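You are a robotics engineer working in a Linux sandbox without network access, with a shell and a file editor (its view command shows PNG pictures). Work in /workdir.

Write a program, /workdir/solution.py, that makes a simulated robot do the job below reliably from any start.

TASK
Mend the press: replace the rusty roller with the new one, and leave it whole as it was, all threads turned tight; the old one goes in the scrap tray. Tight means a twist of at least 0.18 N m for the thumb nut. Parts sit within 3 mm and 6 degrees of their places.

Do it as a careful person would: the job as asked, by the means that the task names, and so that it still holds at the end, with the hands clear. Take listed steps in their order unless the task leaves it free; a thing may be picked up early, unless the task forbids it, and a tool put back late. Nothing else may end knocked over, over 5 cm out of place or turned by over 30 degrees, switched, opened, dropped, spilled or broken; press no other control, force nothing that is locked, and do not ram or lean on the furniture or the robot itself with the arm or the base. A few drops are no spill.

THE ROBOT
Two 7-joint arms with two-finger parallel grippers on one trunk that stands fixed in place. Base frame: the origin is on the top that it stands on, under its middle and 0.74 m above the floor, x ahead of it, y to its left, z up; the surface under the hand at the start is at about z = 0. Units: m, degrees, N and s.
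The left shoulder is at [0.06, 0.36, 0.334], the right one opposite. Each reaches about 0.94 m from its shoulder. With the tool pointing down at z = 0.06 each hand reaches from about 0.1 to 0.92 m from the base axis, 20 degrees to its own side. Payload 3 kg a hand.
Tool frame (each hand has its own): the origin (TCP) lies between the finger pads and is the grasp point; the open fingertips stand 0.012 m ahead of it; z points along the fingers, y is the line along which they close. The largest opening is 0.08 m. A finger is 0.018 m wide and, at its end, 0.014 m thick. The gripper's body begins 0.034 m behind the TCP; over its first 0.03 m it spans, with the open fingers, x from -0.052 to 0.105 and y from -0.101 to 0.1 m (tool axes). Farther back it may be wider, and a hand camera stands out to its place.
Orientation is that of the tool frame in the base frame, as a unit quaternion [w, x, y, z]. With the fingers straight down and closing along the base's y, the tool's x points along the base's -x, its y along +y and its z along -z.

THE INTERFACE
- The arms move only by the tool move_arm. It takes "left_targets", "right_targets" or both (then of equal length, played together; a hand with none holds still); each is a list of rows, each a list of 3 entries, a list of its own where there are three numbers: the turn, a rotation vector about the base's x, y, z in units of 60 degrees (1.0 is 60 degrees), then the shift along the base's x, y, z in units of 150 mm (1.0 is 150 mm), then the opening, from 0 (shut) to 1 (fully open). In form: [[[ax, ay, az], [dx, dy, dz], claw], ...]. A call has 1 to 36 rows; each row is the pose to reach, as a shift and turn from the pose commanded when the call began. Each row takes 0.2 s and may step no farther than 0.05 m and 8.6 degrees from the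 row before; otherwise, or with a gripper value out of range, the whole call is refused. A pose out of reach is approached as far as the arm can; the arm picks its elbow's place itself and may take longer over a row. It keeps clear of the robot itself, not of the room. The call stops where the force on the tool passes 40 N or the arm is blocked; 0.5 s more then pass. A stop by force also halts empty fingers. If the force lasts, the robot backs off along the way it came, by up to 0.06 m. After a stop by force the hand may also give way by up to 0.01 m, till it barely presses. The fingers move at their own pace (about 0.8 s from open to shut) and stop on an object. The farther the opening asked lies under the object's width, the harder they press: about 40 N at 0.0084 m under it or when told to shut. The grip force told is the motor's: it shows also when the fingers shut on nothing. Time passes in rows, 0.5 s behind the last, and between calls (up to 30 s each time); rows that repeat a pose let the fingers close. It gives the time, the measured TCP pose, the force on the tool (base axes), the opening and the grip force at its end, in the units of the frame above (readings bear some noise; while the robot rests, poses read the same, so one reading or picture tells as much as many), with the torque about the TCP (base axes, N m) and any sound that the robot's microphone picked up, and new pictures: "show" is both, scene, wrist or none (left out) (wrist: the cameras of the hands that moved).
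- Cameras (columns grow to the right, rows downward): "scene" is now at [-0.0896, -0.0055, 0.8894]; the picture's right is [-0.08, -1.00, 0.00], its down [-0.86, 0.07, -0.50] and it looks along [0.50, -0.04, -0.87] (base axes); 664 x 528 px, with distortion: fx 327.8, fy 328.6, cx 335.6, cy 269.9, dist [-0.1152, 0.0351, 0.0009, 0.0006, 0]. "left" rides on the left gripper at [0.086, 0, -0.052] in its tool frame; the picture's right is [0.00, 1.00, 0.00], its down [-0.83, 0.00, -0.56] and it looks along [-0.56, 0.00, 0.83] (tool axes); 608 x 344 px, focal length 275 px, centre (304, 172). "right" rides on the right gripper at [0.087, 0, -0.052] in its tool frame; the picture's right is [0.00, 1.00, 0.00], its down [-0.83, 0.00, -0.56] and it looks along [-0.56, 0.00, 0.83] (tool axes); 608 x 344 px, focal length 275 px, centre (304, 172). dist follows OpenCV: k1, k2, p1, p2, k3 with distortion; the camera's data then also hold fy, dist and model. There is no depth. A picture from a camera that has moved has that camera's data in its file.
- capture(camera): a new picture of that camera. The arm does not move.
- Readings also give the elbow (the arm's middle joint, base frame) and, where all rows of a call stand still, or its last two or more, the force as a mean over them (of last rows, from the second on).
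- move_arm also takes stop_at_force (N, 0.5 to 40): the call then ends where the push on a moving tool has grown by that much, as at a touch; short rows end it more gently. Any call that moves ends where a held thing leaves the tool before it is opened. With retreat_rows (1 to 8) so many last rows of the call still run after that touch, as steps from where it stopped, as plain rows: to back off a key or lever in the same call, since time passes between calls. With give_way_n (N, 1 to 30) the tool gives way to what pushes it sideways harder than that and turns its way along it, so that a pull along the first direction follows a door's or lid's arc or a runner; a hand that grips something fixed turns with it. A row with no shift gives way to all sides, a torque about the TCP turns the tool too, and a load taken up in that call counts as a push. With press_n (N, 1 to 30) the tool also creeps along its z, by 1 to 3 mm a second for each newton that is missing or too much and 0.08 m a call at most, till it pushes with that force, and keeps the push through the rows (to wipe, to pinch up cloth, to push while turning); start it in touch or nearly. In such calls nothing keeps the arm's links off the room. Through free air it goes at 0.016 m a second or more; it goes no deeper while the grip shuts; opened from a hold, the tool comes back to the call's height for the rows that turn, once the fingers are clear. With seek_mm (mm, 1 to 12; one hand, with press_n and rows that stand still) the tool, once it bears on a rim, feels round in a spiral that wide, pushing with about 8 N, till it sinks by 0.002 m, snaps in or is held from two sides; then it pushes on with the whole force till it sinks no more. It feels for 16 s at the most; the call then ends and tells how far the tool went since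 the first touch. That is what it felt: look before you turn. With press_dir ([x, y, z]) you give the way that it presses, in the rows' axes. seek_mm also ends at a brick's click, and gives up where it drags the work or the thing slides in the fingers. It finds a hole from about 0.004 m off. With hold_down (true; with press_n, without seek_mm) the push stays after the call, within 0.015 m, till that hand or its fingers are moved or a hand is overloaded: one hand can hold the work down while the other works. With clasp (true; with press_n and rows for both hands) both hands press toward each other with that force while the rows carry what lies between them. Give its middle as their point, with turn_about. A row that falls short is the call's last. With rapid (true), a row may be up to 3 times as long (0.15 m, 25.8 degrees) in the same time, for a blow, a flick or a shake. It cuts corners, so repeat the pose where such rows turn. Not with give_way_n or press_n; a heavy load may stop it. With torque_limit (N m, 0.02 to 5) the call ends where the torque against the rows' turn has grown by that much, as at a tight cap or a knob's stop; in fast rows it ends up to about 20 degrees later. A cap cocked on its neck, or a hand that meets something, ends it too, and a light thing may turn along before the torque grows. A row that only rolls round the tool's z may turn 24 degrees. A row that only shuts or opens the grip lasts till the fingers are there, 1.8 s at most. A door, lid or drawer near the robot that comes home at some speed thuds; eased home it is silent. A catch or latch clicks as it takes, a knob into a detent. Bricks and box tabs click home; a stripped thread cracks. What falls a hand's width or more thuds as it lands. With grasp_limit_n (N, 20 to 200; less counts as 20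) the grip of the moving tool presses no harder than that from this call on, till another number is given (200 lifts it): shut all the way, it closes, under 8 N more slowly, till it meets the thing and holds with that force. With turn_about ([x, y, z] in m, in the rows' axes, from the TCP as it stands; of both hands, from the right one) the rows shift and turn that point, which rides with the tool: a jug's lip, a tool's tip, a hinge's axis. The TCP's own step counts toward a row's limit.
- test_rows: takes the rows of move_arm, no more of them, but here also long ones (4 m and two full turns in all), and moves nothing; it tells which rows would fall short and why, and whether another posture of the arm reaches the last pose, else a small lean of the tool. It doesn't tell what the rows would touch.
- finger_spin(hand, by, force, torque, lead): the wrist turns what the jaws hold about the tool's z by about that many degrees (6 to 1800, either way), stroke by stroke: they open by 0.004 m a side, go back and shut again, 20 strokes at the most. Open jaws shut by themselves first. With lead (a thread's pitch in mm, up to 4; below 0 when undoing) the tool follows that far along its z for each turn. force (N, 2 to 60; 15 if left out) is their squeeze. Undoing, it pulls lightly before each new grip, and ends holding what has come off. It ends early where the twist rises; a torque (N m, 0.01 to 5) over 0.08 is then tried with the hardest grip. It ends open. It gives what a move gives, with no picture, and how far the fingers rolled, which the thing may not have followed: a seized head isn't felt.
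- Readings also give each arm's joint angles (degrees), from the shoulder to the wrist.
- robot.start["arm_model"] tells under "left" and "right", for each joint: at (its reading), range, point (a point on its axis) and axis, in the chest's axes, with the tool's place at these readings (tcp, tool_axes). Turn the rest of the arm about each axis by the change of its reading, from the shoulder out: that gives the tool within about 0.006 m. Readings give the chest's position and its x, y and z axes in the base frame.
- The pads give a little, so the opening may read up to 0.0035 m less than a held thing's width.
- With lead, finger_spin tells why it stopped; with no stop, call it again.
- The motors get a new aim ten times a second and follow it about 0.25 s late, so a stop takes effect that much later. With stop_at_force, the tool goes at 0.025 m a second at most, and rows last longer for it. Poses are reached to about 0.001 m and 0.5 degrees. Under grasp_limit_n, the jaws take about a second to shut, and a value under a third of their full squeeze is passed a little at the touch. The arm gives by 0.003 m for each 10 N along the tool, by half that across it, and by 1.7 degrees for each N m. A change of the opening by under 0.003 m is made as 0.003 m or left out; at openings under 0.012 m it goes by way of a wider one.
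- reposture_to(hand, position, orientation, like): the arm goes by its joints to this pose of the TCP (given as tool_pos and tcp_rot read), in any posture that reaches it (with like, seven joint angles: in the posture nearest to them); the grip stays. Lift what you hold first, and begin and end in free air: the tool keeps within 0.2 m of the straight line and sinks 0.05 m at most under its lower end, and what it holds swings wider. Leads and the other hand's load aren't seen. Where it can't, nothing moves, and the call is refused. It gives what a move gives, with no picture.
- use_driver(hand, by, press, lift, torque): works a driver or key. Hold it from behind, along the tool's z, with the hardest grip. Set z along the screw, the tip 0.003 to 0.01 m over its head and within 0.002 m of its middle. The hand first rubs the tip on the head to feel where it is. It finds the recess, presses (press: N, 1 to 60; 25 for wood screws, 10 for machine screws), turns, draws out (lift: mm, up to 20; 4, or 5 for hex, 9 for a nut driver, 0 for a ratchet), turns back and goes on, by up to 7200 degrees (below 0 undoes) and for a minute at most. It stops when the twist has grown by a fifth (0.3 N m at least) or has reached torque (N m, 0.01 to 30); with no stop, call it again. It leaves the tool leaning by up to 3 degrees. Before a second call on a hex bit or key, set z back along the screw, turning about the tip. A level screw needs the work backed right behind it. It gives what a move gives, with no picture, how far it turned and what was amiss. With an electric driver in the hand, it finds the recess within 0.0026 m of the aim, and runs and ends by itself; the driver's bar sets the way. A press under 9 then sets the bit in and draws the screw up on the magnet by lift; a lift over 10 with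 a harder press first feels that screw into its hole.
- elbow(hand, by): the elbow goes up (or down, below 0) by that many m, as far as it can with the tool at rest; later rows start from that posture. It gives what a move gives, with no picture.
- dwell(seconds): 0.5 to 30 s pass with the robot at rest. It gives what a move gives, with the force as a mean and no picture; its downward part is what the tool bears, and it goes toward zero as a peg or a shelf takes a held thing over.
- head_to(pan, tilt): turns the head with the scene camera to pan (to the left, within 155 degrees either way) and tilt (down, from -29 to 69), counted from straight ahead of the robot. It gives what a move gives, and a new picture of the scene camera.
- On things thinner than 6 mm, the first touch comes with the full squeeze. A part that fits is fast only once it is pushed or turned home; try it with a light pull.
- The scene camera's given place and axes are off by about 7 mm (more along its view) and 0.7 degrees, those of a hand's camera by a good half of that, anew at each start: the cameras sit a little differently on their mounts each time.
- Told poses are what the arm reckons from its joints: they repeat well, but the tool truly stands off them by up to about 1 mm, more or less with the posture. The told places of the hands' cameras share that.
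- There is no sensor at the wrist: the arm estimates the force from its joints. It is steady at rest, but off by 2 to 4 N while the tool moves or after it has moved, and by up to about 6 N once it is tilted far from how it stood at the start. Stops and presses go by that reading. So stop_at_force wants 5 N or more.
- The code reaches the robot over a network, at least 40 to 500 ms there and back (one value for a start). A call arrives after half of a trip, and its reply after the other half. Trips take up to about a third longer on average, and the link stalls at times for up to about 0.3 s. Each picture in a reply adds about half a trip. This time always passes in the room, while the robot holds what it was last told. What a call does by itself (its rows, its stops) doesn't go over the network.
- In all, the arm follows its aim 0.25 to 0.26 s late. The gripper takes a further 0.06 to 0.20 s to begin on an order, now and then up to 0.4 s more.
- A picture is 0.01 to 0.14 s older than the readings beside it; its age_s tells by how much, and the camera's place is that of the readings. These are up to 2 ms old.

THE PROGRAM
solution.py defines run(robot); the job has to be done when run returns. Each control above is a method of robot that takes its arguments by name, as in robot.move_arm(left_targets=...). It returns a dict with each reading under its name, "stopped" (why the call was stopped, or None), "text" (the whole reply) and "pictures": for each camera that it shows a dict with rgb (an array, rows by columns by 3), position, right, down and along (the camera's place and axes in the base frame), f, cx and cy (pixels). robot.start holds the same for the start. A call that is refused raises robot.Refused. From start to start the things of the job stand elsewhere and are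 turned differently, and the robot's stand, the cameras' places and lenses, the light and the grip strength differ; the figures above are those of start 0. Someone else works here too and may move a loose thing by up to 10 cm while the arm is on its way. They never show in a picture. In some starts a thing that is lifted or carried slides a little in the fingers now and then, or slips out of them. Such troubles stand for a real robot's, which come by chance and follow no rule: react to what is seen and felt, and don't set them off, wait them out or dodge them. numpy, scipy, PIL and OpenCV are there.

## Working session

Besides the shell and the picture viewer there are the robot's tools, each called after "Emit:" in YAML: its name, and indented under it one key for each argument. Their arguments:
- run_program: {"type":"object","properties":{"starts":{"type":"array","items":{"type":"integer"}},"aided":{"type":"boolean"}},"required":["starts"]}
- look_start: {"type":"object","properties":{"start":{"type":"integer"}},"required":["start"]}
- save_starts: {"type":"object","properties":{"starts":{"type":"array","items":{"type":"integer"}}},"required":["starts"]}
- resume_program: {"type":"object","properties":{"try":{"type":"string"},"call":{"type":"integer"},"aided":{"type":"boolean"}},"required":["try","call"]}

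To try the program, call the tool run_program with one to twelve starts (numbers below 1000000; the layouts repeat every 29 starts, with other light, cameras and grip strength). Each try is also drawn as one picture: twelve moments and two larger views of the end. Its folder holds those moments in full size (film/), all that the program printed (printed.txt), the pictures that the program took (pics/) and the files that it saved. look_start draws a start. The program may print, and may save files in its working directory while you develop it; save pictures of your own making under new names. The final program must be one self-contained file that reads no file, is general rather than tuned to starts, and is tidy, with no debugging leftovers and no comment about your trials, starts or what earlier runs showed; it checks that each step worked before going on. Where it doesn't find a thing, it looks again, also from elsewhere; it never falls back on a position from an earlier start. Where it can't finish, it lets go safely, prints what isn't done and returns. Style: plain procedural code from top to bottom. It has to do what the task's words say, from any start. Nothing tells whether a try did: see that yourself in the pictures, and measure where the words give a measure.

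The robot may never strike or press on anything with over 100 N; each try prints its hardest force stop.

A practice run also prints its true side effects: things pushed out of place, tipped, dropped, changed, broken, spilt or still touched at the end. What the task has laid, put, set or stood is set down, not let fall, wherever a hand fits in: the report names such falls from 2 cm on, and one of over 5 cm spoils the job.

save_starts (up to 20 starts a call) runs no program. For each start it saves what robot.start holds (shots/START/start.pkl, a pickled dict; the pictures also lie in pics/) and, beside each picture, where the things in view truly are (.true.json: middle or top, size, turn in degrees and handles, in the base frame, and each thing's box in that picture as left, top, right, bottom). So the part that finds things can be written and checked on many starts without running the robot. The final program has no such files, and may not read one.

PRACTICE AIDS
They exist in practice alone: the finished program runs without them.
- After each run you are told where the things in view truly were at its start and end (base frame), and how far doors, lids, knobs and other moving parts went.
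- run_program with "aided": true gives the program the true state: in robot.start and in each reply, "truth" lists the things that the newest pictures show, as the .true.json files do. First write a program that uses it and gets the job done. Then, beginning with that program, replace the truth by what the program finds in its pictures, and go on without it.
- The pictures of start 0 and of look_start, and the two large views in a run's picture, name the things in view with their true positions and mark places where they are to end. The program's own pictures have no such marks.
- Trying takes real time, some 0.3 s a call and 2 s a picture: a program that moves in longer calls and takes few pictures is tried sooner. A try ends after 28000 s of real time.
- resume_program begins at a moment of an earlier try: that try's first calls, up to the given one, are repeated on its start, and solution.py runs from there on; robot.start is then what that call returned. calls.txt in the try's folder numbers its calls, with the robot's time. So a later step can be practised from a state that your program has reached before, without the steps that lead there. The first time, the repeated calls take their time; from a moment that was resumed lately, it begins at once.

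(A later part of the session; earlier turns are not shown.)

```bash
cd /workdir && cat src/a_head.py src/b_vision.py
```

```text
"""Mend the die press: take it apart, change the roller, and put it together again.

Every thing is modelled by boxes and rods. The hand cameras find a thing by its colours and fit
its edges; the arms take it, carry it, feel it into its seat and look whether it sits there.
Lengths are in metres and angles in radians, except where a name or a comment says otherwise.
"""
from contextlib import suppress
from itertools import product
from types import SimpleNamespace

import cv2
import numpy as np
from scipy.spatial import ConvexHull
from scipy.spatial.transform import Rotation

MM, DEG = 0.001, np.pi / 180
X, Y, Z = np.eye(3)
TEAL, RED, YELLOW, RUST, WHITE, STEEL, BLACK, WOOD, OTHER = range(9)
SIDES = {'right': -1, 'left': 1}
MAT = 9 * MM        # thickness of the mat on the table
CELL = 4 * MM       # grid of the table's map
HOVER = 0.06        # height from which a thing is looked at before it is taken
GAPE = 15 * MM      # by how much the fingers open wider than a thing that they go round
TIGHT = 0.3         # N m
BACKSWING = 75 * DEG  # how far from its middle the wrist begins a stroke on a thumb nut

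# By how much three shifts and three turns may be off.
FLAT = np.array([4 * MM, 4 * MM, 0, 0, 0, 4 * DEG])
FREE = np.array([4 * MM] * 3 + [6 * DEG] * 3)
HELD = np.array([1.5 * MM, 0.5 * MM, 3 * MM, 0.5 * DEG, 3 * DEG, 0.5 * DEG])
SHIFTED = np.array([5 * MM] * 3 + [0] * 3)

inv, norm = np.linalg.inv, np.linalg.norm
job = SimpleNamespace()


class Setback(Exception):
    """A step did not work, but it can be begun again."""


class NoView(Setback):
    """The hand's camera cannot be brought to a place."""


class GiveUp(Exception):
    """The job cannot be finished."""


# ---------------------------------------------------------------- geometry

def pose(place=(0, 0, 0), turn=(0, 0, 0)):
    """The 4 x 4 matrix (or stack of them) for a place and a rotation vector."""
    place, turn = np.broadcast_arrays(np.array(place, float), np.array(turn, float))
    out = np.zeros(place.shape[:-1] + (4, 4))
    out[..., :3, :3] = Rotation.from_rotvec(turn.copy()).as_matrix()
    out[..., :3, 3], out[..., 3, 3] = place, 1
    return out


def nudged(start, shift=(0, 0, 0), turn=(0, 0, 0)):
    """A pose shifted, and turned about its own origin, in base axes."""
    out = pose(turn=turn) @ start
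    out[..., :3, 3] = start[..., :3, 3] + shift
    return out


def aim(place, yaw=0.0, pitch=0.0):
    """A tool pose with the fingers down, leaning about the line of the jaws and turned about the vertical."""
    return pose(place, yaw * Z) @ pose(turn=np.multiply.outer(np.pi + pitch, Y))


def apply(frame, points):
    """Points carried by a pose, or by each of a stack of poses."""
    return points @ frame[..., :3, :3].swapaxes(-1, -2) + (frame[:, None, :3, 3] if frame.ndim > 2 else frame[:3, 3])


def between(first, second):
    """The shift and the rotation vector that lead from one pose to another."""
    turn = Rotation.from_matrix(second[:3, :3] @ first[:3, :3].T).as_rotvec()
    return second[:3, 3] - first[:3, 3], turn


def box(colour, x, y, z):
    """A solid from three ranges in millimetres."""
    low, high = np.array([x, y, z], float).T * MM
    return colour, (low + high) / 2, abs(high - low) / 2, None


def rod(colour, axis, middle, radius, half_length):
    """A cylinder along one of the axes, in millimetres."""
    half = np.where(np.arange(3) == axis, half_length, radius) * MM
    return colour, np.array(middle) * MM, half, axis


def within(solids, points, margin=0.0):
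    """Which of the points lie inside the solids, grown by the margin."""
    found = np.zeros(len(points), bool)
    for _, middle, half, axis in solids:
        off = points - middle
        inside = (abs(off) < half + margin).all(1)
        if axis is not None:
            inside &= norm(np.delete(off, axis, 1), axis=1) < half[axis - 1] + margin
        found |= inside
    return found


def cast(things, origins, rays, shrink=0.0):
    """How far along each ray the first solid lies, and its colour."""
    origins, rays = np.broadcast_arrays(origins, rays)
    depth, colours = np.full(len(rays), np.inf), np.full(len(rays), OTHER)
    lengths = norm(rays, axis=1)
    for thing in things:
        aside = norm(np.cross(apply(thing.pose, thing.middle) - origins, rays), axis=1)
        near = np.flatnonzero(aside < thing.radius * lengths)
        start, ray = apply(inv(thing.pose), origins[near]), rays[near] @ thing.pose[:3, :3] + 1e-12
        for colour, middle, half, axis in thing.solids:
            half, off = half - shrink, start - middle
            one, two = (-half - off) / ray, (half - off) / ray
            enter, leave = np.minimum(one, two).max(1), np.maximum(one, two).min(1)
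            if axis is not None:
                off, flat = np.delete(off, axis, 1), np.delete(ray, axis, 1)
                a, b = (flat * flat).sum(1), (off * flat).sum(1)
                root = b * b - a * ((off * off).sum(1) - half[axis - 1] ** 2)
                enter = np.maximum(enter, (-b - np.sqrt(abs(root))) / a)
                leave = np.where(root > 0, np.minimum(leave, (-b + np.sqrt(abs(root))) / a), -1)
            hit = (leave > enter) & (enter > 0) & (enter < depth[near])
            depth[near[hit]], colours[near[hit]] = enter[hit], colour
    return depth, colours


def spread(half, spacing):
    """Evenly spaced values between -half and half, as a column."""
    count = max(2, int(2 * half / spacing))
    return ((np.arange(count) + 0.5) * 2 / count - 1)[:, None] * half


def creases(solids, spacing):
    """Points on the sharp edges of joined solids, and the edges' directions there."""
    axes, rows = np.eye(3), []
    for _, middle, half, axis in solids:
        for k in range(3) if axis is None else [axis]:
            u, v, w = axes[k - 2], axes[k - 1], axes[k]
            for a in (-1, 1):
                if axis is None:
                    run = middle + spread(0.9 * half[k], spacing) * w
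                    rows += [np.broadcast_arrays(run + (a * u + b * v) * half, w, a * u, b * v)
                             for b in (-1, 1)]
                else:
                    angle = spread(np.pi, min(0.8, spacing / half[k - 1]))
                    out = np.cos(angle) * u + np.sin(angle) * v
                    rows += [np.broadcast_arrays(middle + (out + a * w) * half, np.cross(w, out), out, a * w)]
    points, along, one, two = (np.vstack(column) for column in zip(*rows))
    beyond, left, right = (within(solids, points + 0.2 * MM * way) for way in (one + two, one - two, two - one))
    sharp = np.where(beyond, left != right, left == right)
    return points[sharp], along[sharp]


def skin(thing, spacing):
    """Points on a thing as seen from its six sides, the side that each faces, and its colour."""
    rows = []
    for k in range(3):
        first, second = (spread(thing.half[k - i], spacing) * np.eye(3)[k - i] for i in (1, 2))
        sheet = (first[:, None] + second).reshape(-1, 3) + thing.middle
        for side in (np.eye(3)[k], -np.eye(3)[k]):
            depth, colours = cast([thing], sheet + side, -side)
            hit = depth < np.inf
            rows.append((sheet[hit] + (1 - depth[hit, None]) * side, np.tile(side, (hit.sum(), 1)), colours[hit]))
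    columns = [np.concatenate(column) for column in zip(*rows)]
    order = np.random.default_rng(0).permutation(len(columns[0]))
    return [column[order] for column in columns]


def shape(solids, at=np.eye(4)):
    """Solids with a pose and their bounds."""
    low = np.min([middle - half for _, middle, half, _ in solids], 0)
    high = np.max([middle + half for _, middle, half, _ in solids], 0)
    return SimpleNamespace(solids=solids, pose=at, middle=(low + high) / 2, half=(high - low) / 2,
                           radius=norm(high - low) / 2)


def model(name, solids, round_about=None, **traits):
    """A thing that can be looked for. Its pose is None while it is unseen or sits on the press.

    round_about is the axis of a round thing; twins are the turns after which it looks the same.
    """
    thing = shape(solids, None)
    thing.name, thing.round_about, thing.lost, thing.seated = name, round_about, False, False
    thing.creases = creases(solids, 1.2 * MM + thing.radius / 25)
    thing.skin = skin(shape(solids), thing.radius / 8)
    thing.twins = pose(turn=[0 * Z, np.pi * Z])
    if round_about is not None:
        spins = pose(turn=np.arange(360)[:, None] * DEG * np.eye(3)[round_about])
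        thing.twins = (thing.twins[:, None] @ spins).reshape(-1, 4, 4)
    vars(thing).update({'faces': 1, **traits})
    return thing


def centre(thing):
    return apply(thing.pose, thing.middle)


def lowest(thing, place):
    """The height of a thing's lowest point at a pose, or at each of a stack of poses."""
    return apply(place, thing.creases[0])[..., 2].min(-1)


def upright(thing, place):
    """The cosine of a thing's lean at a pose, or at each of a stack of poses. A roller may lie rolled."""
    return np.hypot(place[..., 2, 0], place[..., 2, 2]) if thing.round_about == 1 else place[..., 2, 2]


def nearest(thing, place, like):
    """Of the poses in which a thing looks the same as at place, the one that is turned most like another."""
    options = place @ thing.twins
    return options[np.einsum('nij,ij->n', options[:, :3, :3], like[:3, :3]).argmax()]


def apart(thing, first, second):
    """By how much two poses of a thing differ at its far ends."""
    shift, turn = between(first, nearest(thing, second, first))
    return norm(shift) + thing.radius * norm(turn)


# ---------------------------------------------------------------- the things of the job

def part(name, solids, seat, grip, rim, entry=0, faces=6, seated=True, **traits):
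    """A removable part, in millimetres and degrees.

    seat: its place on the press. grip: for work on the press, the height on it where the fingers close,
    the hand's turn there and its width between them. rim: how far over its seat it can first touch the
    press on its way down. entry: how far over its seat it comes to rest unscrewed. faces: on how many
    sides it can lie.
    """
    height, jaws, width = np.array(grip) * (MM, DEG, MM)
    return model(name, solids, seat=pose(np.array(seat) * MM), grip=aim(height * Z, jaws), width=width,
                 rim=rim * MM, entry=entry * MM, faces=faces, seated=seated, **traits)


def roller(name, colour, seated):
    solids = [rod(colour, 1, (0, 0, 0), 15.9, 46.5), rod(STEEL, 1, (0, 0, 0), 10, 52.3),
              rod(STEEL, 1, (0, 0, 0), 7.3, 68.8)]
    return part(name, solids, (0, 0, 93), (3, 90, 32), 40, faces=1, seated=seated, round_about=1)


def press_model():
    """The press with the parts that sit on it."""
    solids = [box(TEAL, (-60, 60), (-74.5, 74.5), (0, 11.5)), rod(STEEL, 1, (0, 0, 56), 15.7, 50),
              rod(STEEL, 1, (0, -76, 56), 4, 9), box(STEEL, (-6, 6), (-89, -84), (20, 62)),
              rod(WHITE, 1, (0, -105, 26), 7, 14)]
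    for s in (-1, 1):
        solids += [box(TEAL, (-32, 32), (53 * s, 67 * s), (11.5, 85.5)),
                   box(TEAL, (8, 32), (53 * s, 67 * s), (85.5, 122)),
                   box(TEAL, (-32, -8), (53 * s, 67 * s), (85.5, 122)),
                   box(WHITE, (18 * s, 58 * s), (-53, 53), (68, 71)),
                   rod(STEEL, 2, (20 * s, 60 * s, 133), 3, 11)]
    solids += [(colour, middle + thing.seat[:3, 3], half, axis)
               for thing in job.parts if thing.seated for colour, middle, half, axis in thing.solids]
    return model('press', solids)


def make_things():
    cover = [box(TEAL, (-37.5, 37.5), (-77.5, 77.5), (29, 32)), box(WHITE, (-7, 7), (-27.5, 27.5), (32, 50))]
    cover += [box(TEAL, (34.5 * s, 37.5 * s), (-77.5, 77.5), (0, 32)) for s in (-1, 1)]
    cover += [box(TEAL, (-37.5, 37.5), (74.5 * s, 77.5 * s), (0, 32)) for s in (-1, 1)]
    plate = [box(WHITE, (-32, 32), (-72, 72), (0, 8)), box(BLACK, (-6.5, 6.5), (-18.5, 18.5), (8, 26))]
    nut = [rod(RED, 2, (0, 0, 10), 13.15, 6), rod(STEEL, 2, (0, 0, 2), 7, 2)]
    block = [box(YELLOW, (-7.5, 7.5), (-7.5, 7.5), (0, 22))]
    block += [box(YELLOW, (-12, 12), (7.5 * s, 10.3 * s), (5.5, 22)) for s in (-1, 1)]
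    tray = [box(YELLOW, (-40, 40), (-90, 90), (0, 4))]
    tray += [box(YELLOW, (37 * s, 40 * s), (-90, 90), (4, 28)) for s in (-1, 1)]
    tray += [box(YELLOW, (-37, 37), (87 * s, 90 * s), (4, 28)) for s in (-1, 1)]
    job.cover = part('cover', cover, (0, 0, 122), (46, 90, 14), 25)
    job.plate = part('top plate', plate, (0, 0, 122.5), (21.5, 90, 14), 22)
    job.nuts = [part(f'{side} thumb nut', nut, (20 * s, 60 * s, 130), (16, 90, 27), 14, entry=6, round_about=2)
                for side, s in SIDES.items()]
    job.blocks = [part(f'{side} bearing block', block, (0, 60 * s, 100), (23, 0, 21), 23) for side, s in SIDES.items()]
    job.old, job.new = roller('rusty roller', RUST, True), roller('new roller', STEEL, False)
    job.parts = [job.cover, job.plate, *job.nuts, *job.blocks, job.old, job.new]
    job.press, job.tray = press_model(), model('scrap tray', tray)
    straight = (abs(job.tray.creases[0][:, :2]) < job.tray.half[:2] - 9 * MM).any(1)
    job.tray.creases = [column[straight] for column in job.tray.creases]


def set_seated(thing, seated):
    """Makes a part a piece of the press, or a thing of its own again."""
    thing.seated, thing.pose = seated, None if seated else job.press.pose @ thing.seat
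    vars(job.press).update(vars(press_model()), pose=job.press.pose)


def known(*besides):
    """The loose things whose places are known."""
    return [thing for thing in [job.press, job.tray, *job.parts]
            if thing.pose is not None and not any(thing is other for other in besides)]


def fingers(tool, gap):
    """The two fingers, as far as they can hide something from the hand's camera."""
    g = gap / 2 / MM
    pads = [box(BLACK, (-11, 11), (g * s, (g + 16) * s), (-40, 13)) for s in (-1, 1)]
    links = [box(WHITE, (-12, 12), ((g + 8) * s, (g + 40) * s), (-50, -4)) for s in (-1, 1)]
    return shape(pads + links, tool)


def pads_model():
    """The rubber pads on the wide open fingers, with their sharp outer edges."""
    pads = model('pads', [box(BLACK, x, (42 * s, y * s), (-5.3, 9.9))
                          for x, y in (((-8.75, 8.75), 48.75), ((7, 8.75), 49.65)) for s in (-1, 1)])
    points, along = creases(pads.solids, 0.7 * MM)
    outer = abs(points[:, 1]) > 43 * MM
    pads.creases = points[outer], along[outer]
    return pads


def hand_points(gap):
    """Points on the fingers, the gripper's body, its camera and the wrist, for an opening or for each of many."""
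    body = [np.mgrid[-52:40:9j, -101:101:18j, -100:-34:2j], np.mgrid[40:108:7j, -30:30:6j, -75:-34:2j],
            np.mgrid[-55:55:3j, -55:55:3j, -160:-100:3j], np.mgrid[-100:100:6j, -100:100:6j, -270:-160:3j]]
    finger = [np.mgrid[-9:9:4j, 0:14:3j, -10:12:2j], np.mgrid[-10:10:4j, 0:26:4j, -34:-10:2j]]
    body, finger = (np.hstack([grid.reshape(3, -1) for grid in grids]).T * MM for grids in (body, finger))
< truncated lines 320-400 >
...(along, (len(points), 1))))
    points, along = (np.vstack(column) for column in zip(*rows))
    return apply(thing.pose, points), along @ thing.pose[:3, :3].T


def find_edges(view, thing, reach):
    """Looks for each visible edge point of a thing within reach pixels of where it should be."""
    scene = others_in(view, thing) + [thing]
    points, along = outline(thing, camera(view)[:3, 3])
    seen = unhidden(view, points, scene)
    if seen.sum() < 4:
        return None
    points, pixels = points[seen], project(view, points[seen])[0]
    run = project(view, points + 0.1 * MM * along[seen])[0] - pixels
    run /= norm(run, axis=1)[:, None] + 1e-12
    across = run[:, ::-1] * (1, -1)
    steps = np.arange(-reach - 2, reach + 2.1, 0.5)
    lines = pixels[:, None] + steps[:, None] * across[:, None]
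    profile = np.mean([sample(view.image, lines + k * run[:, None]) for k in (-1.5, 0, 1.5)], 0)
    slope = norm(profile[:, 5:-3] - profile[:, 3:-5], axis=2)
    contrast = slope / (profile[:, 4:-4].mean(2) + 30)
    index = np.arange(len(points))
    maps = view.colours[tuple(np.clip(lines.round().astype(int), 0, view.size - 1).T[::-1])].transpose(1, 0, 2)
    before, after = (cast(scene, *sight(view, pixels + k * across))[1] for k in (-1.5, 1.5))
    fitting = 1.0
    for part_of_line, own, facing in ((maps[:, :-8], before, after), (maps[:, 8:], after, before)):
        fitting = fitting * np.where(own[:, None] == OTHER, 1 - part_of_line[index, :, facing],
                                     part_of_line[index, :, own])
    merit = contrast / (contrast + 0.1) * (0.4 + 0.6 * fitting)
    peaks = (slope[:, 1:-1] >= slope[:, :-2]) * (slope[:, 1:-1] > slope[:, 2:])
    best = (merit[:, 1:-1] * peaks * np.exp(-(steps[5:-5] / reach) ** 2)).argmax(1) + 1
    low, peak, high = (slope[index, best + k] for k in (-1, 0, 1))
    offset = steps[best + 4] + 0.25 * np.clip((low - high) / np.minimum(low - 2 * peak + high, -1e-6), -1, 1)
    weight = peaks.any(1) * ramp(contrast[index, best], 0.025, 0.1) * (0.4 + 0.6 * fitting[index, best])
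    return SimpleNamespace(points=points, pixels=pixels, across=across, merit=merit, offset=offset,
                           weight=weight, border=before != after)


def vote(views, thing, slack, axes):
    """Moves a thing to that of many poses nearby where its edges meet those in the pictures best."""
    start = thing.pose
    for scale, reach in ((1.2, 30), (0.4, 14), (0.15, 8)):
        poses, votes, count = scatter(thing.pose, slack * scale, 1500, axes), 0, 1
        for view in views:
            edges = find_edges(view, thing, reach)
            if edges is not None:
                own = apply(inv(thing.pose), edges.points)
                pixels = project(view, apply(poses, own))[0]
                steps = (((pixels - edges.pixels) * edges.across).sum(2) + reach) * 2
                merit = cv2.blur(edges.merit, (reach // 4 * 2 - 1, 1))
                votes += merit[np.arange(len(own)), np.clip(steps.round().astype(int), 0, 4 * reach)].sum(1)
                count += len(own)
        turns = Rotation.from_matrix(poses[:, :3, :3] @ start[:3, :3].T).as_rotvec()
        strain = np.c_[(poses[:, :3, 3] - start[:3, 3]) @ axes, turns @ axes] / (slack + 1e-6)
        thing.pose = poses[np.argmax(votes / count - 0.008 * (strain ** 2).sum(1))]


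def fit(views, thing, slack, axes=np.eye(3), mount_slack=0.0, reaches=(4, 3, 2)):
    """Moves a thing, and with mount_slack turns the camera about the tool centre, till the edges agree.

    slack tells by how much each of three shifts and three turns, in the given axes, may be off.
    """
    slack, total = np.r_[slack, [mount_slack] * 3], np.zeros(9)
    for reach in reaches:
        rows, offsets, weights = [np.zeros((0, 9))], [[]], [[]]
        for view in views:
            eye, edges = camera(view), find_edges(view, thing, reach)
            if edges is not None:
                local = apply(inv(eye), edges.points)
                pull = np.c_[edges.across, -(edges.across * local[:, :2]).sum(1) / local[:, 2]] * view.f / local[:, 2:]
                push = pull @ eye[:3, :3].T
                rows.append(slack * np.c_[push @ axes, np.cross(edges.points - thing.pose[:3, 3], push) @ axes,
                                          np.cross(view.tool[:3, 3] - edges.points, push) @ view.tool[:3, :3]])
                offsets.append(edges.offset), weights.append(edges.weight)
        rows, offsets, weights = np.vstack(rows), np.concatenate(offsets), np.concatenate(weights)
        step = np.zeros(9)
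        for width in np.geomspace(reach, reach / 4, 8):
            weighted = rows.T * weights / (1 + ((offsets - rows @ step) / width) ** 2)
            step = np.linalg.solve(weighted @ rows + np.eye(9), weighted @ offsets - total)
        total += step
        shift, turn, swivel = (step * slack).reshape(3, 3)
        thing.pose = nudged(thing.pose, axes @ shift, axes @ turn)
        job.mounts[job.hand] = pose(turn=swivel) @ job.mounts[job.hand]


def agreement(views, thing):
    """From 0 to 1, how well the pictures show the thing where it is thought to be."""
    points, sides, colours = apply(thing.pose, thing.skin[0]), *thing.skin[1:]
    if any(within(other.solids, apply(inv(other.pose), points), -2 * MM).mean() > 0.1 for other in known(thing)):
        return 0
    if lowest(thing, thing.pose) < on_map(job.floor, points).min() - 5 * MM:
        return 0
    sums = np.full(5, 1e-9)
    for view in views:
        area = np.maximum(0, ((camera(view)[:3, 3] - points) * (sides @ thing.pose[:3, :3].T)).sum(1))
        seen = unhidden(view, points, others_in(view, thing) + [thing])
        column, row = project(view, points[seen])[0].round().astype(int).T
        sums[:3] += area.sum(), area[seen].sum(), area[seen] @ view.colours[row, column, colours[seen]]
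        edges = find_edges(view, thing, 3)
        if edges is not None:
            count = np.where(edges.border, 1, 0.3)
            sums[3:] += count.sum(), count @ (ramp(edges.weight, 0, 0.6) * ramp(abs(edges.offset), 1.8, 0.8))
    whole, visible, coloured, expected, found = sums
    return ramp(visible / whole, 0.03, 0.12) * ramp(coloured / visible, 0.2, 0.75) * found / expected


def evidence(view, thing):
    """Per pixel and colour, how much better the thing explains it than what else is known there."""
    pixels = np.dstack(np.meshgrid(*(np.arange(0, n, 2) for n in view.size)))
    depth, behind = cast(others_in(view, thing), *sight(view, pixels.reshape(-1, 2)))
    maps = view.colours[::2, ::2]
    behind = behind.reshape(maps.shape[:2] + (1,))
    explained = np.take_along_axis(maps, behind, 2)
    width = int(thing.radius * view.f / camera(view)[2, 3]) + 6
    around = cv2.blur(maps * (behind == OTHER), (width, width))
    return maps - np.maximum(explained, 0.3 + 0.5 * around), depth.reshape(maps.shape[:2])


def rate(thing, poses, views, proofs, count):
    """How much of the pictures each of many poses of a thing would explain."""
    points, sides, colours = (column[:count] for column in thing.skin)
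    sides = sides * ((sides @ thing.skin[1].T > 0).sum(1) / (sides @ sides.T > 0).sum(1))[:, None]
    scores = np.zeros(len(poses))
    for view, (gain, depth) in zip(views, proofs):
        for k in range(0, len(poses), 2000):
            local = (inv(camera(view)) @ poses[k:k + 2000]).astype(np.float32)
            x, y, z = (local[:, :3, :3] @ points.T.astype(np.float32) + local[:, :3, 3:]).transpose(1, 0, 2)
            z = np.maximum(z, MM)
            eye = -np.einsum('nji,nj->ni', local[:, :3, :3], local[:, :3, 3])
            area = np.maximum(0, eye @ sides.T - (points * sides).sum(1)) / norm(eye, axis=1)[:, None]
            column, row = (((w / z * view.f + c) / 2).round().astype(int) for w, c in zip((x, y), view.centre))
            seen = (column >= 0) & (column < depth.shape[1]) & (row >= 0) & (row < depth.shape[0])
            column, row = column * seen, row * seen
            scores[k:k + 2000] += (area * seen * (z < depth[row, column] + 3 * MM) * gain[row, column, colours]).sum(1)
    return scores


def settle(views, thing, slack, axes=np.eye(3)):
    """Refines a pose that is nearly right, and gives its agreement."""
    vote(views, thing, slack, axes)
    fit(views, thing, slack, axes)
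    return agreement(views, thing)


def afloat(thing, place):
    """How far over the table, or over a known thing, a thing would be at a pose."""
    points = apply(place, np.vstack([thing.creases[0], thing.skin[0]]))
    drops = cast(known(thing), points + 3 * MM * Z, -Z)[0] - 3 * MM
    return np.minimum(drops, points[:, 2] - on_map(job.floor, points)).min()


def search(views, thing, guesses, slack, tries=5, hunches=()):
    """Refines a thing's pose, hunches, and the most telling of many guesses. Keeps the best, gives its agreement."""
    proofs = [evidence(view, thing) for view in views]
    scores, found = rate(thing, guesses, views, proofs, 90), []
    for thing.pose in [thing.pose, *hunches]:
        if thing.pose is not None:
            found.append((settle(views, thing, slack), 1.1, thing.pose))
    for _ in range(tries):
        first = thing.pose = guesses[scores.argmax()]
        for scale in (1.5, 1, 0.5):
            near = scatter(thing.pose, FLAT * scale, 150)
            thing.pose = near[rate(thing, near, views, proofs, 400).argmax()]
        found.append((settle(views, thing, slack), 1.0, thing.pose))
        distance = norm(guesses[:, :3, 3] - first[:3, 3], axis=1) / thing.radius
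        scores[distance < 2] *= 0.8
        scores[(distance < 0.5) & (np.einsum('nij,ij->n', guesses[:, :3, :3], first[:3, :3]) > 2.7)] = -np.inf
    qualities, favour, poses = map(np.array, zip(*found))
    favour *= 1 - 0.3 * ramp(np.abs([afloat(thing, place) for place in poses]), 1.5 * MM, 4 * MM)
    scores = rate(thing, poses, views, proofs, 400).clip(1e-6)
    best = np.argmax(qualities ** 2 * favour * scores.clip(scores.max() / 2) ** 0.7)
    thing.pose = poses[best]
    return qualities[best]


def scatter(start, slack, count, axes=np.eye(3)):
    """A pose, followed by random ones around it."""
    moves = job.random.normal(size=(count, 6)) * slack
    moves[0] = 0
    return nudged(start, moves[:, :3] @ axes.T, moves[:, 3:] @ axes.T)


def lying(thing, place, reach, count, askew=0.0):
    """Random poses near a place, of a thing that rests on the mat or on something: on a face, or askew."""
    rests = pose(turn=np.array([0 * X, 2 * X, X, -X, Y, -Y]) * 90 * DEG)
    face = job.random.integers(thing.faces, size=count) * job.random.integers(2, size=count)
    leans = job.random.normal(size=(count, 3)) * (X + Y) * 25 * DEG * (job.random.random((count, 1)) < askew)
    poses = pose(turn=leans) @ pose(turn=job.random.uniform(-np.pi, np.pi, (count, 1)) * Z) @ rests[face]
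    middles = np.c_[place[:2] + job.random.uniform(-reach, reach, (count, 2)), np.ones(count)]
    ground, below = on_map(job.floor, middles), 1 - cast(known(thing), middles, -Z)[0]
    middles[:, 2] = np.where(job.random.random(count) < 0.7, np.maximum(below, ground), ground)
    poses[:, :3, 3] = middles + (abs(poses[:, 2, :3]) @ thing.half)[:, None] * Z - poses[:, :3, :3] @ thing.middle
    return poses[on_map(job.clutter, middles) < ground + 0.06]


def rolled(thing, level):
    """The poses of a thing rolled onto each of its sides and laid down there: level, or at its present lean."""
    rolls = pose(turn=[roll.as_rotvec() for roll in Rotation.create_group('O') if roll.apply(X).sum() > 0])
    middle = thing.pose @ pose(thing.middle)
    upward = middle[:3, abs(middle[2, :3]).argmax()]
    poses = nudged(middle, turn=level * upward[2] * np.cross(upward, Z)) @ rolls @ pose(-thing.middle)
    return np.array([nudged(place, -afloat(thing, place) * Z) for place in poses])


# ---------------------------------------------------------------- the map of the table

def blank_map():
    job.cells = np.mgrid[-0.2:1.0:CELL, -0.9:0.9:CELL, 0:1][..., 0].transpose(1, 2, 0)
    job.bare, job.open, job.mat = np.zeros((3, *job.cells.shape[:2]), bool)
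    job.floor = job.clutter = np.full(job.cells.shape[:2], MAT)


def on_map(layer, points):
    index = ((points[..., :2] - job.cells[0, 0, :2]) / CELL).round().astype(int)
    index = np.clip(index, 0, np.array(layer.shape) - 1)
    return layer[index[..., 0], index[..., 1]]


def depth_in(region):
    """For each cell of a region, how far it lies from the region's edge."""
    return cv2.distanceTransform(np.uint8(region), cv2.DIST_L2, 5) * CELL


def round_press(region):
    """The piece of a region that hangs together with the press's place."""
    _, labels = cv2.connectedComponents(np.uint8(region))
    return labels == on_map(labels, centre(job.press))


def map_table(views):
    """Notes where the pictures show bare mat or table.

    Whatever covers the rest may be steep and tall. Behind the press it may be a board that leans back,
    and beyond the table's far edge there may be a wall.
    """
    ground = job.press.pose[2, 3]
    points = job.cells.reshape(-1, 3) + ground * Z
    for view in views:
        seen = np.flatnonzero(unhidden(view, points, others_in(view)))
        column, row = project(view, points[seen])[0].round().astype(int).T
        job.bare.flat[seen] = view.colours[row, column, BLACK] > 0.7
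        job.open.flat[seen] |= view.colours[row, column, WOOD] > 0.6
    taken = tops(job.held) > -np.inf
    if not job.mat.any():
        patch = cv2.findNonZero(np.uint8(round_press(depth_in(job.bare | taken) > 2 * CELL)))
        corners = np.int32(cv2.boxPoints(cv2.minAreaRect(patch)).round())
        job.mat = depth_in(cv2.fillConvexPoly(np.ones(taken.shape, np.uint8), corners, 0)) <= 2 * CELL
        job.floor = np.where(job.mat, ground, ground - MAT)
    job.bare &= job.mat
    table = round_press(depth_in(~(job.mat | job.open | taken)) <= CELL)
    job.open &= table
    ahead = job.cells[..., 0]
    behind = ahead - np.maximum.accumulate(np.where(table | (ahead < centre(job.press)[0]), ahead, -1))
    job.clutter = job.floor + np.minimum(2 * np.maximum(depth_in(~table), behind), 0.26)
    job.clutter[ahead > np.percentile(ahead[table], 99) - 0.01] = 2


def tops(*besides):
    """For each cell, the height of the known thing that stands there."""
    return 1 - cast(known(*besides), job.cells.reshape(-1, 3) + Z, -Z)[0].reshape(job.cells.shape[:2])


def skyline(thing, daring=0):
    """For each cell, the height of what stands there besides a thing. With daring, unknown things count as lower."""
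    clutter = np.where(job.clutter < 1, job.floor + (job.clutter - job.floor) / 2 ** daring, job.clutter)
    return np.maximum(tops(thing), clutter)


def clash(tools, gap, heights):
    """For each of a stack of tool poses, how deep the hand would reach into what stands on the table."""
    points = apply(tools, hand_points(gap))
    return (on_map(heights, points) - points[..., 2]).max(1)
```

```bash
cd /workdir && sed -n 316,402p solution.py
```

```text
    body = [np.mgrid[-52:40:9j, -101:101:18j, -100:-34:2j], np.mgrid[40:108:7j, -30:30:6j, -75:-34:2j],
            np.mgrid[-55:55:3j, -55:55:3j, -160:-100:3j], np.mgrid[-100:100:6j, -100:100:6j, -270:-160:3j]]
    finger = [np.mgrid[-9:9:4j, 0:14:3j, -10:12:2j], np.mgrid[-10:10:4j, 0:26:4j, -34:-10:2j]]
    body, finger = (np.hstack([grid.reshape(3, -1) for grid in grids]).T * MM for grids in (body, finger))
    sides = np.repeat([0, 0.5, -0.5], [len(body), len(finger), len(finger)])
    return np.vstack([body, finger, finger * (1, -1, 1)]) + np.multiply.outer(gap, sides[:, None] * Y)


# ---------------------------------------------------------------- seeing

def ramp(values, zero, one):
    return np.clip((values - zero) / (one - zero), 0, 1)


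def colour_maps(image):
    """For each pixel and colour, from 0 to 1, how well they match. Light counts from that of the mat."""
    light = image.max(2)
    plain = light - image.min(2) < 0.19 * light
    mat = np.clip(np.median(np.r_[light[plain & (light < 95)], 60]), 35, 85)
    white = np.median(np.vstack([image[plain & (light > 1.7 * mat)], np.ones(3)]), 0)
    hue, strength, light = cv2.split(cv2.cvtColor(np.float32(image * white.mean() / white / mat), cv2.COLOR_RGB2HSV))
    teal, red, yellow, rust, wood = (ramp(abs((hue - middle + 180) % 360 - 180), width + 4, width - 4)
                                     for middle, width in ((178, 26), (355, 13), (42, 15), (18, 11), (38, 18)))
    return np.dstack([teal * ramp(strength, 0.25, 0.4), red * ramp(strength, 0.35, 0.5),
                      yellow * ramp(strength, 0.5, 0.62), rust * ramp(strength, 0.25, 0.4),
                      ramp(strength, 0.24, 0.16) * ramp(light, 1.2, 1.6),
                      ramp(strength, 0.3, 0.18) * (0.35 + 0.65 * ramp(light, 1.15, 1.5)),
                      ramp(strength, 0.45, 0.3) * ramp(light, 1.75, 1.35),
                      wood * ramp(strength, 0.18, 0.26) * ramp(light, 1.1, 1.5), np.zeros_like(hue)])


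def make_view(picture, tool, near):
    """A picture of the hand's camera, with the tool's pose and the shapes that ride with the hand."""
    image = cv2.GaussianBlur(picture['rgb'].astype(np.float32), (0, 0), 0.7)
    return SimpleNamespace(picture=picture, image=image, colours=colour_maps(image), tool=tool, near=near,
                           hand=job.hand, f=picture['f'], centre=np.array([picture['cx'], picture['cy']]) - 0.5,
                           size=np.array(image.shape[1::-1]))


def camera(view):
    return view.tool @ job.mounts[view.hand]


def others_in(view, thing=None):
    """All that is known to be in a picture besides a thing."""
    return known(thing, job.held) + [other for other in view.near if not thing or other.solids is not thing.solids]


def project(view, points):
    """The pixels of points, their depths, and which of them lie in the picture."""
    local = apply(inv(camera(view)), points)
    pixels = local[..., :2] / np.maximum(local[..., 2:], MM) * view.f + view.centre
    return pixels, local[..., 2], ((pixels > 2) & (pixels < view.size - 3)).all(-1)


def sight(view, pixels):
    """The camera's place, and the rays through pixels, one unit deep."""
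    eye = camera(view)
    return eye[:3, 3], np.c_[(pixels - view.centre) / view.f, np.ones(len(pixels))] @ eye[:3, :3].T


def sample(image, pixels):
    """Interpolated values at a two-dimensional array of pixels."""
    pixels = pixels.astype(np.float32)
    return cv2.remap(image, pixels[..., 0], pixels[..., 1], cv2.INTER_LINEAR, borderMode=cv2.BORDER_REPLICATE)


def unhidden(view, points, scene):
    eye = camera(view)[:3, 3]
    return project(view, points)[2] & (cast(scene, eye, points - eye, 0.3 * MM)[0] > 1)


def outline(thing, eye):
    """Points on a thing's sharp edges and on the flanks of its rods, and the edges' directions."""
    rows, eye = [thing.creases], apply(inv(thing.pose), eye)
    for _, middle, half, axis in thing.solids:
        if axis is not None:
            along = np.eye(3)[axis]
            toward = (eye - middle) * (1 - along)
            lean = min(1, half[axis - 1] / norm(toward))
            for side in (-1, 1):
                out = (lean * toward + side * np.sqrt(1 - lean ** 2) * np.cross(along, toward)) / norm(toward)
                points = middle + out * half + spread(0.9 * half[axis], 3 * MM) * along
                points = points[~within(thing.solids, points + 0.2 * MM * out)]
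                rows.append((points, np.tile(along, (len(points), 1))))
    points, along = (np.vstack(column) for column in zip(*rows))
    return apply(thing.pose, points), along @ thing.pose[:3, :3].T
```

```bash
cd /workdir && cat src/c_motion.py src/d_look.py
```

```text
# ---------------------------------------------------------------- moving

def call(control, **arguments):
    """Works a control that gives readings. Tells why it stopped, if it did."""
    try:
        job.reply = getattr(job.robot, control)(**arguments)
    except job.robot.Refused as refusal:
        raise Setback(f'{control} was refused: {refusal}')
    return job.reply['stopped']


def reading(name):
    return job.reply[f'{job.hand}_{name}']


def measured():
    w, x, y, z = reading('tcp_rot')
    return pose(reading('tool_pos'), Rotation.from_quat([x, y, z, w]).as_rotvec())


def from_shoulder(place, hand):
    return place[..., :2] - job.reply['chest position'][:2] - job.arms[hand]['point'][0][:2]


def in_range(place, hand):
    distance = norm(from_shoulder(place, hand), axis=-1)
    return (distance > 0.31) & (distance < 0.78)


def easy_yaw(place):
    """The hand's turn at which the wrist stands in the middle of its range."""
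    away = from_shoulder(place, job.hand)
    return np.arctan2(away[..., 1], away[..., 0]) + SIDES[job.hand] * np.mean(job.arms[job.hand]['range'][6]) * DEG


def wrap(angle):
    return (angle + np.pi) % (2 * np.pi) - np.pi


def twist(tool):
    """How far a pose turns the wrist from the middle of its range."""
    return wrap(np.arctan2(-tool[..., 0, 1], tool[..., 1, 1]) - easy_yaw(tool[..., :3, 3]))


def strain(tools):
    """A cost for tool poses that twist the wrist, stretch the arm, or bring the hand near the trunk or a shoulder."""
    wrists = tools[:, :3, 3] - 0.2 * tools[:, :3, 2]
    ahead, away = np.minimum(wrists[:, 0], tools[:, 0, 3]), norm(from_shoulder(wrists, job.hand), axis=1)
    awkward = ramp(ahead, 0.19, 0.05) + ramp(away, 0.31, 0.2) + ramp(away, 0.62, 0.85)
    return (twist(tools) / (130 * DEG)) ** 4 + 10 * awkward


def wound():
    """How far the wrist stands from the middle of its range."""
    return SIDES[job.hand] * (reading('joint angles')[6] - np.mean(job.arms[job.hand]['range'][6])) * DEG


def course(goal):
    """The shift, lean and turn about the vertical that lead to a pose within the wrist's range."""
    winding = wrap(wound() + twist(goal) - twist(job.tool)) - wound()
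    swing = winding + wrap(easy_yaw(goal[:3, 3]) - easy_yaw(job.tool[:3, 3]))
    return *between(job.tool, nudged(goal, turn=-swing * Z)), swing


def part_way(start, way, shares):
    shift, lean, swing = way
    return [nudged(nudged(start, share * shift, share * lean), turn=share * swing * Z) for share in shares]


def targets(path):
    """Tool poses as the rows of a call."""
    return {f'{job.hand}_targets': [[(turn / (60 * DEG)).tolist(), (shift / 0.15).tolist(), job.opening / 0.08]
                                    for shift, turn in (between(job.tool, tool) for tool in path)]}


def move(path, **options):
    """Plays tool poses and keeps track of the commanded pose and of the held thing. Tells if it touched."""
    way = path[-1][:3, 3] - job.tool[:3, 3]
    stopped = call('move_arm', **targets(path), **options) or ''
    shift, turn = between(path[-1], measured())
    if 'as much as was asked' in stopped:
        job.tool = nudged(path[-1], way * (shift @ way) / (way @ way))
    elif stopped or norm(shift) > 4 * MM or norm(turn) > 3 * DEG:
        job.tool = measured()
    else:
        job.tool = nudged(path[-1], 0.25 * shift, 0.25 * turn)
    if job.held:
        thing = job.held
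        thing.pose = measured() @ job.hold
        if 'left the tool' in stopped or reading('finger_gap') < 0.5 * job.span:
            job.held, thing.lost = None, True
            raise Setback(f'the {thing.name} slipped out of the fingers')
    if 'out of reach' in job.reply['text']:
        job.tool, job.cramped = measured(), True
        raise Setback('the arm fell short')
    if stopped and 'stop_at_force' not in options:
        raise Setback(f'the hand met something: {stopped}')
    return bool(stopped)


def line(goal):
    """Goes straight to a pose through free air, starting and ending softly."""
    start, way = job.tool, course(goal)
    rows = 1.5 * max(norm(way[0]) / (0.035 if job.held else 0.047), (norm(way[1]) + abs(way[2])) / (8.2 * DEG))
    legs = int(rows / 27) + 1
    times = np.linspace(0, 1, int(rows / legs) + 3)[1:]
    for leg in range(legs):
        move(part_way(start, way, (leg + times ** 2 * (3 - 2 * times)) / legs))


def touch(shift, force=6, pace=3 * MM):
    """Shifts the hand slowly till it meets something. Tells whether it did."""
    legs = int(norm(shift) / pace / 35) + 1
    shares = np.linspace(0, 1, int(norm(shift) / pace / legs) + 2)[1:, None] / legs
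    return any(move([nudged(job.tool, step) for step in shares * shift], stop_at_force=force) for _ in range(legs))


def creep(goal):
    """Shifts the hand slowly to a pose nearby. Tells whether it got there."""
    for _ in range(3):
        if norm(goal[:3, 3] - job.tool[:3, 3]) > 3 * MM:
            touch(goal[:3, 3] - job.tool[:3, 3], 8, 4.5 * MM)
    return norm(goal[:3, 3] - job.tool[:3, 3]) < 3 * MM


def hang(tool):
    """How far the fingers or the held thing reach below the tool centre."""
    if not job.held:
        return 0.015
    return max(0.015, tool[2, 3] - lowest(job.held, tool @ job.hold))


def raised(tool, level):
    return nudged(tool, max(0, level - tool[2, 3]) * Z)


def safe_level(goal):
    """The height at which the hand passes over all that is known to stand on its way to a pose."""
    start, way = job.tool, goal[:2, 3] - job.tool[:2, 3]
    if norm(way) < 0.01 and norm(between(start, goal)[1]) < 8 * DEG:
        return 0
    path = np.array(part_way(start, course(goal), np.linspace(0, 1, 9)))
    level = max(start[2, 3], goal[2, 3], 0 if job.held else 0.22,
                max(path[:, 2, 3] + clash(path, job.opening, job.clutter)) + hang(goal))
    for thing in known(job.held):
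        off = centre(thing)[:2] - start[:2, 3]
        if norm(off - way * np.clip(off @ way / (way @ way + 1e-9), 0, 1)) < thing.radius + 0.1:
            top = centre(thing)[2] + abs(thing.pose[2, :3]) @ thing.half
            level = max(level, top + max(hang(start), hang(goal)) + 0.015)
    return level


def reachable(goal):
    """Whether the arm can travel to a pose, and back off from it."""
    level = safe_level(goal)
    path = [raised(tool, level) for tool in part_way(job.tool, course(goal), np.linspace(0, 1, 7))]
    path += [raised(goal, (level + goal[2, 3]) / 2), goal, goal @ pose(-HOVER * Z)]
    return level < 0.7 and 'fall short' not in job.robot.test_rows(**targets(path))['text']


def travel(goal, opening=0.08):
    """Goes up, across and down. Empty fingers take on the opening on the way across."""
    level = safe_level(goal)
    if job.tool[2, 3] < level - 3 * MM:
        line(raised(job.tool, level))
    if not job.held:
        job.opening = min(opening, 0.08)
    if goal[2, 3] < level - 3 * MM:
        line(raised(goal, level))
    line(goal)


def set_jaws(opening):
    job.opening = min(opening, 0.08)
    move([job.tool] * 3)


def spin(nut, degrees, **options):
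    """Turns a thumb nut in strokes that keep the wrist off its stops. Tells why it stopped, if it did."""
    line(nudged(job.tool, turn=(np.sign(degrees) * BACKSWING - wound()) * Z))
    stopped = call('finger_spin', hand=job.hand, by=degrees, lead=float(np.sign(degrees)), **options) or ''
    job.tool, job.opening = measured(), reading('finger_gap')
    if 'come off' not in stopped and job.opening < nut.width + 4 * MM:
        set_jaws(nut.width + 8 * MM)
    return stopped


def take_hand(hand):
    job.hand = hand
    job.tool, job.opening = measured(), min(0.08, reading('finger_gap'))


def unwind():
    """If the arm is cramped or its upper arm twisted, brings it to a plain posture high over the press."""
    if not job.cramped and abs(reading('joint angles')[2]) < 35:
        return
    place = job.press.pose[:3, 3] * (1, 1, 0) + 0.36 * Z
    for share in (0, 0.1, 0.2, 0.3):
        if job.tool[2, 3] < 0.28:
            with suppress(Setback):
                line(nudged(raised(job.tool, 0.3), share * (place - job.tool[:3, 3]) * (1, 1, 0)))
    for shift in ((0, 0, 0), (0, 0, 0.1), (0.1, 0.15, 0.05), (0, 0.15, 0.15)):
        goal = place + np.array(shift) * (1, SIDES[job.hand], 1)
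        x, y, z, w = Rotation.from_matrix(aim(goal, easy_yaw(goal))[:3, :3]).as_quat()
        ahead, aside = from_shoulder(goal, job.hand)
        with suppress(Setback):
            call('reposture_to', hand=job.hand, position=goal.tolist(), orientation=[w, x, y, z],
                 like=[float(abs(np.arctan2(aside, ahead)) / DEG), -15, 0, 125, 0, 70, -45])
            job.tool, job.cramped = measured(), False
            return


def rest():
    """Takes the hand in use out of the way."""
    travel(aim((0.33, 0.62 * SIDES[job.hand], 0.4)))


# ---------------------------------------------------------------- looking for things

def look():
    move([job.tool], show='wrist')
    held = [shape(job.held.solids, job.held.pose)] if job.held else []
    return make_view(job.reply['pictures'][job.hand], measured(), [fingers(measured(), reading('finger_gap')), *held])


def look_at(target, stands):
    """Pictures of a place from stands (turn of the wrist and lean in degrees, distance), or from near them."""
    views, heights = [], cv2.dilate(skyline(job.held), np.ones((9, 9)))
    for turn, pitch, distance in stands:
        turns = sorted(range(-135, 136, 15), key=lambda other: abs(other - turn))
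        for lean, farther, other in product((pitch, pitch - 30), (0, 0.07, 0.14), turns[:9]):
            tool = aim(target, easy_yaw(target) + other * DEG, lean * DEG)
            tool = tool @ pose(-np.array([0.086, 0, -0.052]) - (distance + farther) * np.array([-0.56, 0, 0.83]))
            free = clash(tool[None], 0.08, heights)[0] < -hang(tool)
            near = norm(from_shoulder(tool[:3, 3], job.hand)) < 0.72
            if free and near and abs(twist(tool)) < 140 * DEG and reachable(tool):
                travel(tool)
                views.append(look())
                break
    if not views:
        job.cramped = True
        raise NoView('the hand cannot get a view')
    return views


def teal_places(picture):
    """Where the largest teal patches of a scene picture lie, taken at half the press's height."""
    image = cv2.GaussianBlur(picture['rgb'].astype(np.float32), (0, 0), 0.7)
    _, _, stats, middles = cv2.connectedComponentsWithStats(np.uint8(colour_maps(image)[..., TEAL] > 0.5))
    lens = np.array([[picture['f'], 0, picture['cx']], [0, picture.get('fy', picture['f']), picture['cy']], Z])
    places = []
    for k in 1 + np.argsort(-stats[1:, cv2.CC_STAT_AREA])[:2]:
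        right, down = cv2.undistortPoints(middles[k].reshape(1, 1, 2), lens, picture.get('dist')).ravel()
        ray = right * picture['right'] + down * picture['down'] + picture['along']
        place = picture['position'] + ray * (0.11 - picture['position'][2]) / ray[2]
        if ray[2] < 0 and in_range(place, job.hand):
            places.append(place)
    return places


def place_camera(views):
    """Measures the camera's place on the hand by the finger pads, which stay sharp where pictures are blended."""
    blend = {**views[0].picture, 'rgb': np.mean([view.picture['rgb'] for view in views], 0)}
    view, pads = make_view(blend, views[0].tool, []), pads_model()
    found = []
    for pads.pose in scatter(view.tool, SHIFTED, 12):
        found.append((settle([view], pads, SHIFTED), pads.pose))
    pads.pose = max(found, key=lambda option: option[0])[1]
    fit([view], pads, SHIFTED)
    job.mounts[job.hand] = inv(pads.pose) @ camera(view)


def calibrate(place):
    """Finds the press near a place, and how the hand's camera sits. Gives the pictures."""
    press, former, mount = job.press, job.press.pose, job.mounts[job.hand]
    views = look_at(place * (1, 1, 0) + (press.middle[2] + 0.06) * Z,
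                    [(-90, 0, 0.2), (0, -20, 0.22), (0, 30, 0.26), (90, 0, 0.2)])
    press.pose = None
    if len(views) > 2:
        place_camera(views)
        search(views, press, lying(press, place, 0.07, 15000), FLAT)
        for reaches in ((10, 7, 5), (4, 3, 2, 2)):
            fit(views, press, FLAT + (0, 0, MM, 0, 0, 0), mount_slack=0.6 * DEG, reaches=reaches)
        if min(agreement([view], press) for view in views) > 0.4:
            return views
    press.pose, job.mounts[job.hand] = former, mount
    raise Setback('this is not the press')


def find_press():
    """Looks round with the head for the press, then measures it with the hand's camera."""
    for pan, tilt in ((0, 62), (0, 62), (30, 55), (-30, 55), (0, 40)):
        call('head_to', pan=pan, tilt=tilt)
        for place in teal_places(job.reply['pictures']['scene']):
            with suppress(Setback):
                return calibrate(place)
        rest()
    raise GiveUp('the press is nowhere to be seen')


def use_hand_for(*places):
    """Changes to the hand that reaches the places best, or else to the favoured one, unless a thing is held."""
    hand = max(SIDES, key=lambda hand: ([in_range(place, hand) for place in places], hand == job.favoured))
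    if hand != job.hand and not job.held:
        rest()
        take_hand(hand)


def measure(thing, slack):
    """Looks closely and from three sides at a thing that has been spotted. Gives its agreement."""
    views = look_at(centre(thing), [(side, 5, 0.15 + thing.radius) for side in (-90, 0, 90)])
    guesses = lying(thing, centre(thing), 0.02 + thing.radius / 2, 20000, askew=0.4 * thing.lost)
    search(views, thing, np.vstack([guesses, scatter(thing.pose, slack, 300)]), slack, tries=12)
    for level in (True, False) if thing.faces > 1 else ():
        search(views, thing, rolled(thing, level), slack, tries=12)
    fit(views, thing, slack)
    quality = agreement(views, thing)
    if quality > 0.55:
        map_table(views)
    return quality


def find(thing):
    """Looks for a thing where it was last, then all over the table."""
    last = job.press.pose if thing.pose is None else thing.pose
    slack, hunches, thing.lost = FLAT, [], hasattr(thing, 'seat')
    if thing.lost:
        slack, hunches = FREE, pose(np.linspace(0, thing.rim, 4)[:, None] * Z) @ job.press.pose @ thing.seat
    around = [(0, -0.2), (0, 0.2), (-0.15, 0), (0.15, 0), (0.1, -0.45), (0, 0.45), (0.25, -0.25)]
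    places = [last[:3, 3]] * 2 + [apply(job.press.pose, np.array([u, v, 0])) for u, v in around] + [last[:3, 3]]
    best, found, before = 0.55, None, thing.pose
    use_hand_for(last[:3, 3])
    for k, place in enumerate(places, job.setbacks):
        place = place * (1, 1, 0) + 0.04 * Z
        try:
            unwind()
            views = look_at(place, [((60, -60, 0)[k % 3], 20, 0.34 - 0.04 * (k % 2))])
            map_table(views)
            guesses = [lying(thing, place, reach, 30000, askew=0.2 * thing.lost) for reach in (0.1, 0.27)]
            if search(views, thing, np.vstack(guesses), slack, 8, hunches) > 0.2:
                quality = measure(thing, slack)
                if quality > best:
                    best, found = quality, thing.pose
        except NoView:
            pass
        finally:
            thing.pose = before
        if best > 0.62:
            break
    if found is None:
        job.setbacks += 2
        raise Setback(f'the {thing.name} is nowhere to be seen')
    thing.pose, thing.lost = nearest(thing, found, last), False


def still_there(thing, view):
    """Brings a resting thing's pose up to date, and tells whether it lay where it was thought to lie."""
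    before = thing.pose
    quality = search([view], thing, scatter(before, np.array([0.05, 0.05, 0, 0, 0, 15 * DEG]), 5000), FLAT, tries=3)
    if quality > 0.4 and apart(thing, before, thing.pose) < 8 * MM:
        thing.pose = nearest(thing, thing.pose, before)
        return True
    thing.pose = before
    find(thing)
    return False


def check_on(thing):
    """Goes to look whether a thing lies where it is thought to lie."""
    return still_there(thing, look_at(centre(thing), [(0, 0, 0.15 + thing.radius)])[0])


def check_hold(view, ignore=0.0):
    """Measures how the held thing sits in the fingers, or marks it lost. A change under ignore is taken for noise."""
    thing, tool = job.held, measured()
    for slack in (HELD, 2.5 * HELD, FREE, 2 * FREE):
        thing.pose = tool @ job.hold
        thing.lost = settle([view], thing, slack, tool[:3, :3]) < 0.45
        if not thing.lost:
            break
    if not thing.lost and apart(thing, tool @ job.hold, thing.pose) > ignore:
        job.hold = inv(tool) @ thing.pose
    thing.pose = tool @ job.hold


def survey():
    """Finds the press, the scrap tray and the new roller, and maps the free places around them."""
    take_hand('left')
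    find_press()
    rest()
    take_hand('right')
    views = find_press()
    wide = [view for side in (-0.2, 0.2) for view in look_at(apply(job.press.pose, side * Y), [(0, 25, 0.4)])]
    either_way, qualities = job.press.pose @ job.press.twins, []
    for job.press.pose in either_way:
        qualities.append(agreement(wide, job.press))
    job.press.pose = either_way[np.argmax(qualities)]
    map_table(views + wide)
    for thing in (job.tray, job.new):
        guesses = lying(thing, job.press.pose[:3, 3], 0.36, 100000)
        on_mat = on_map(depth_in(job.floor == job.floor.max()), guesses[:, :3, 3]) > thing.half[0] + 2 * CELL
        seen = search(wide, thing, guesses[on_mat], FLAT, tries=8) > 0.4
        thing.pose = nearest(thing, thing.pose, job.press.pose) if seen else None


def locate(thing):
    if thing.pose is None:
        find(thing)
```

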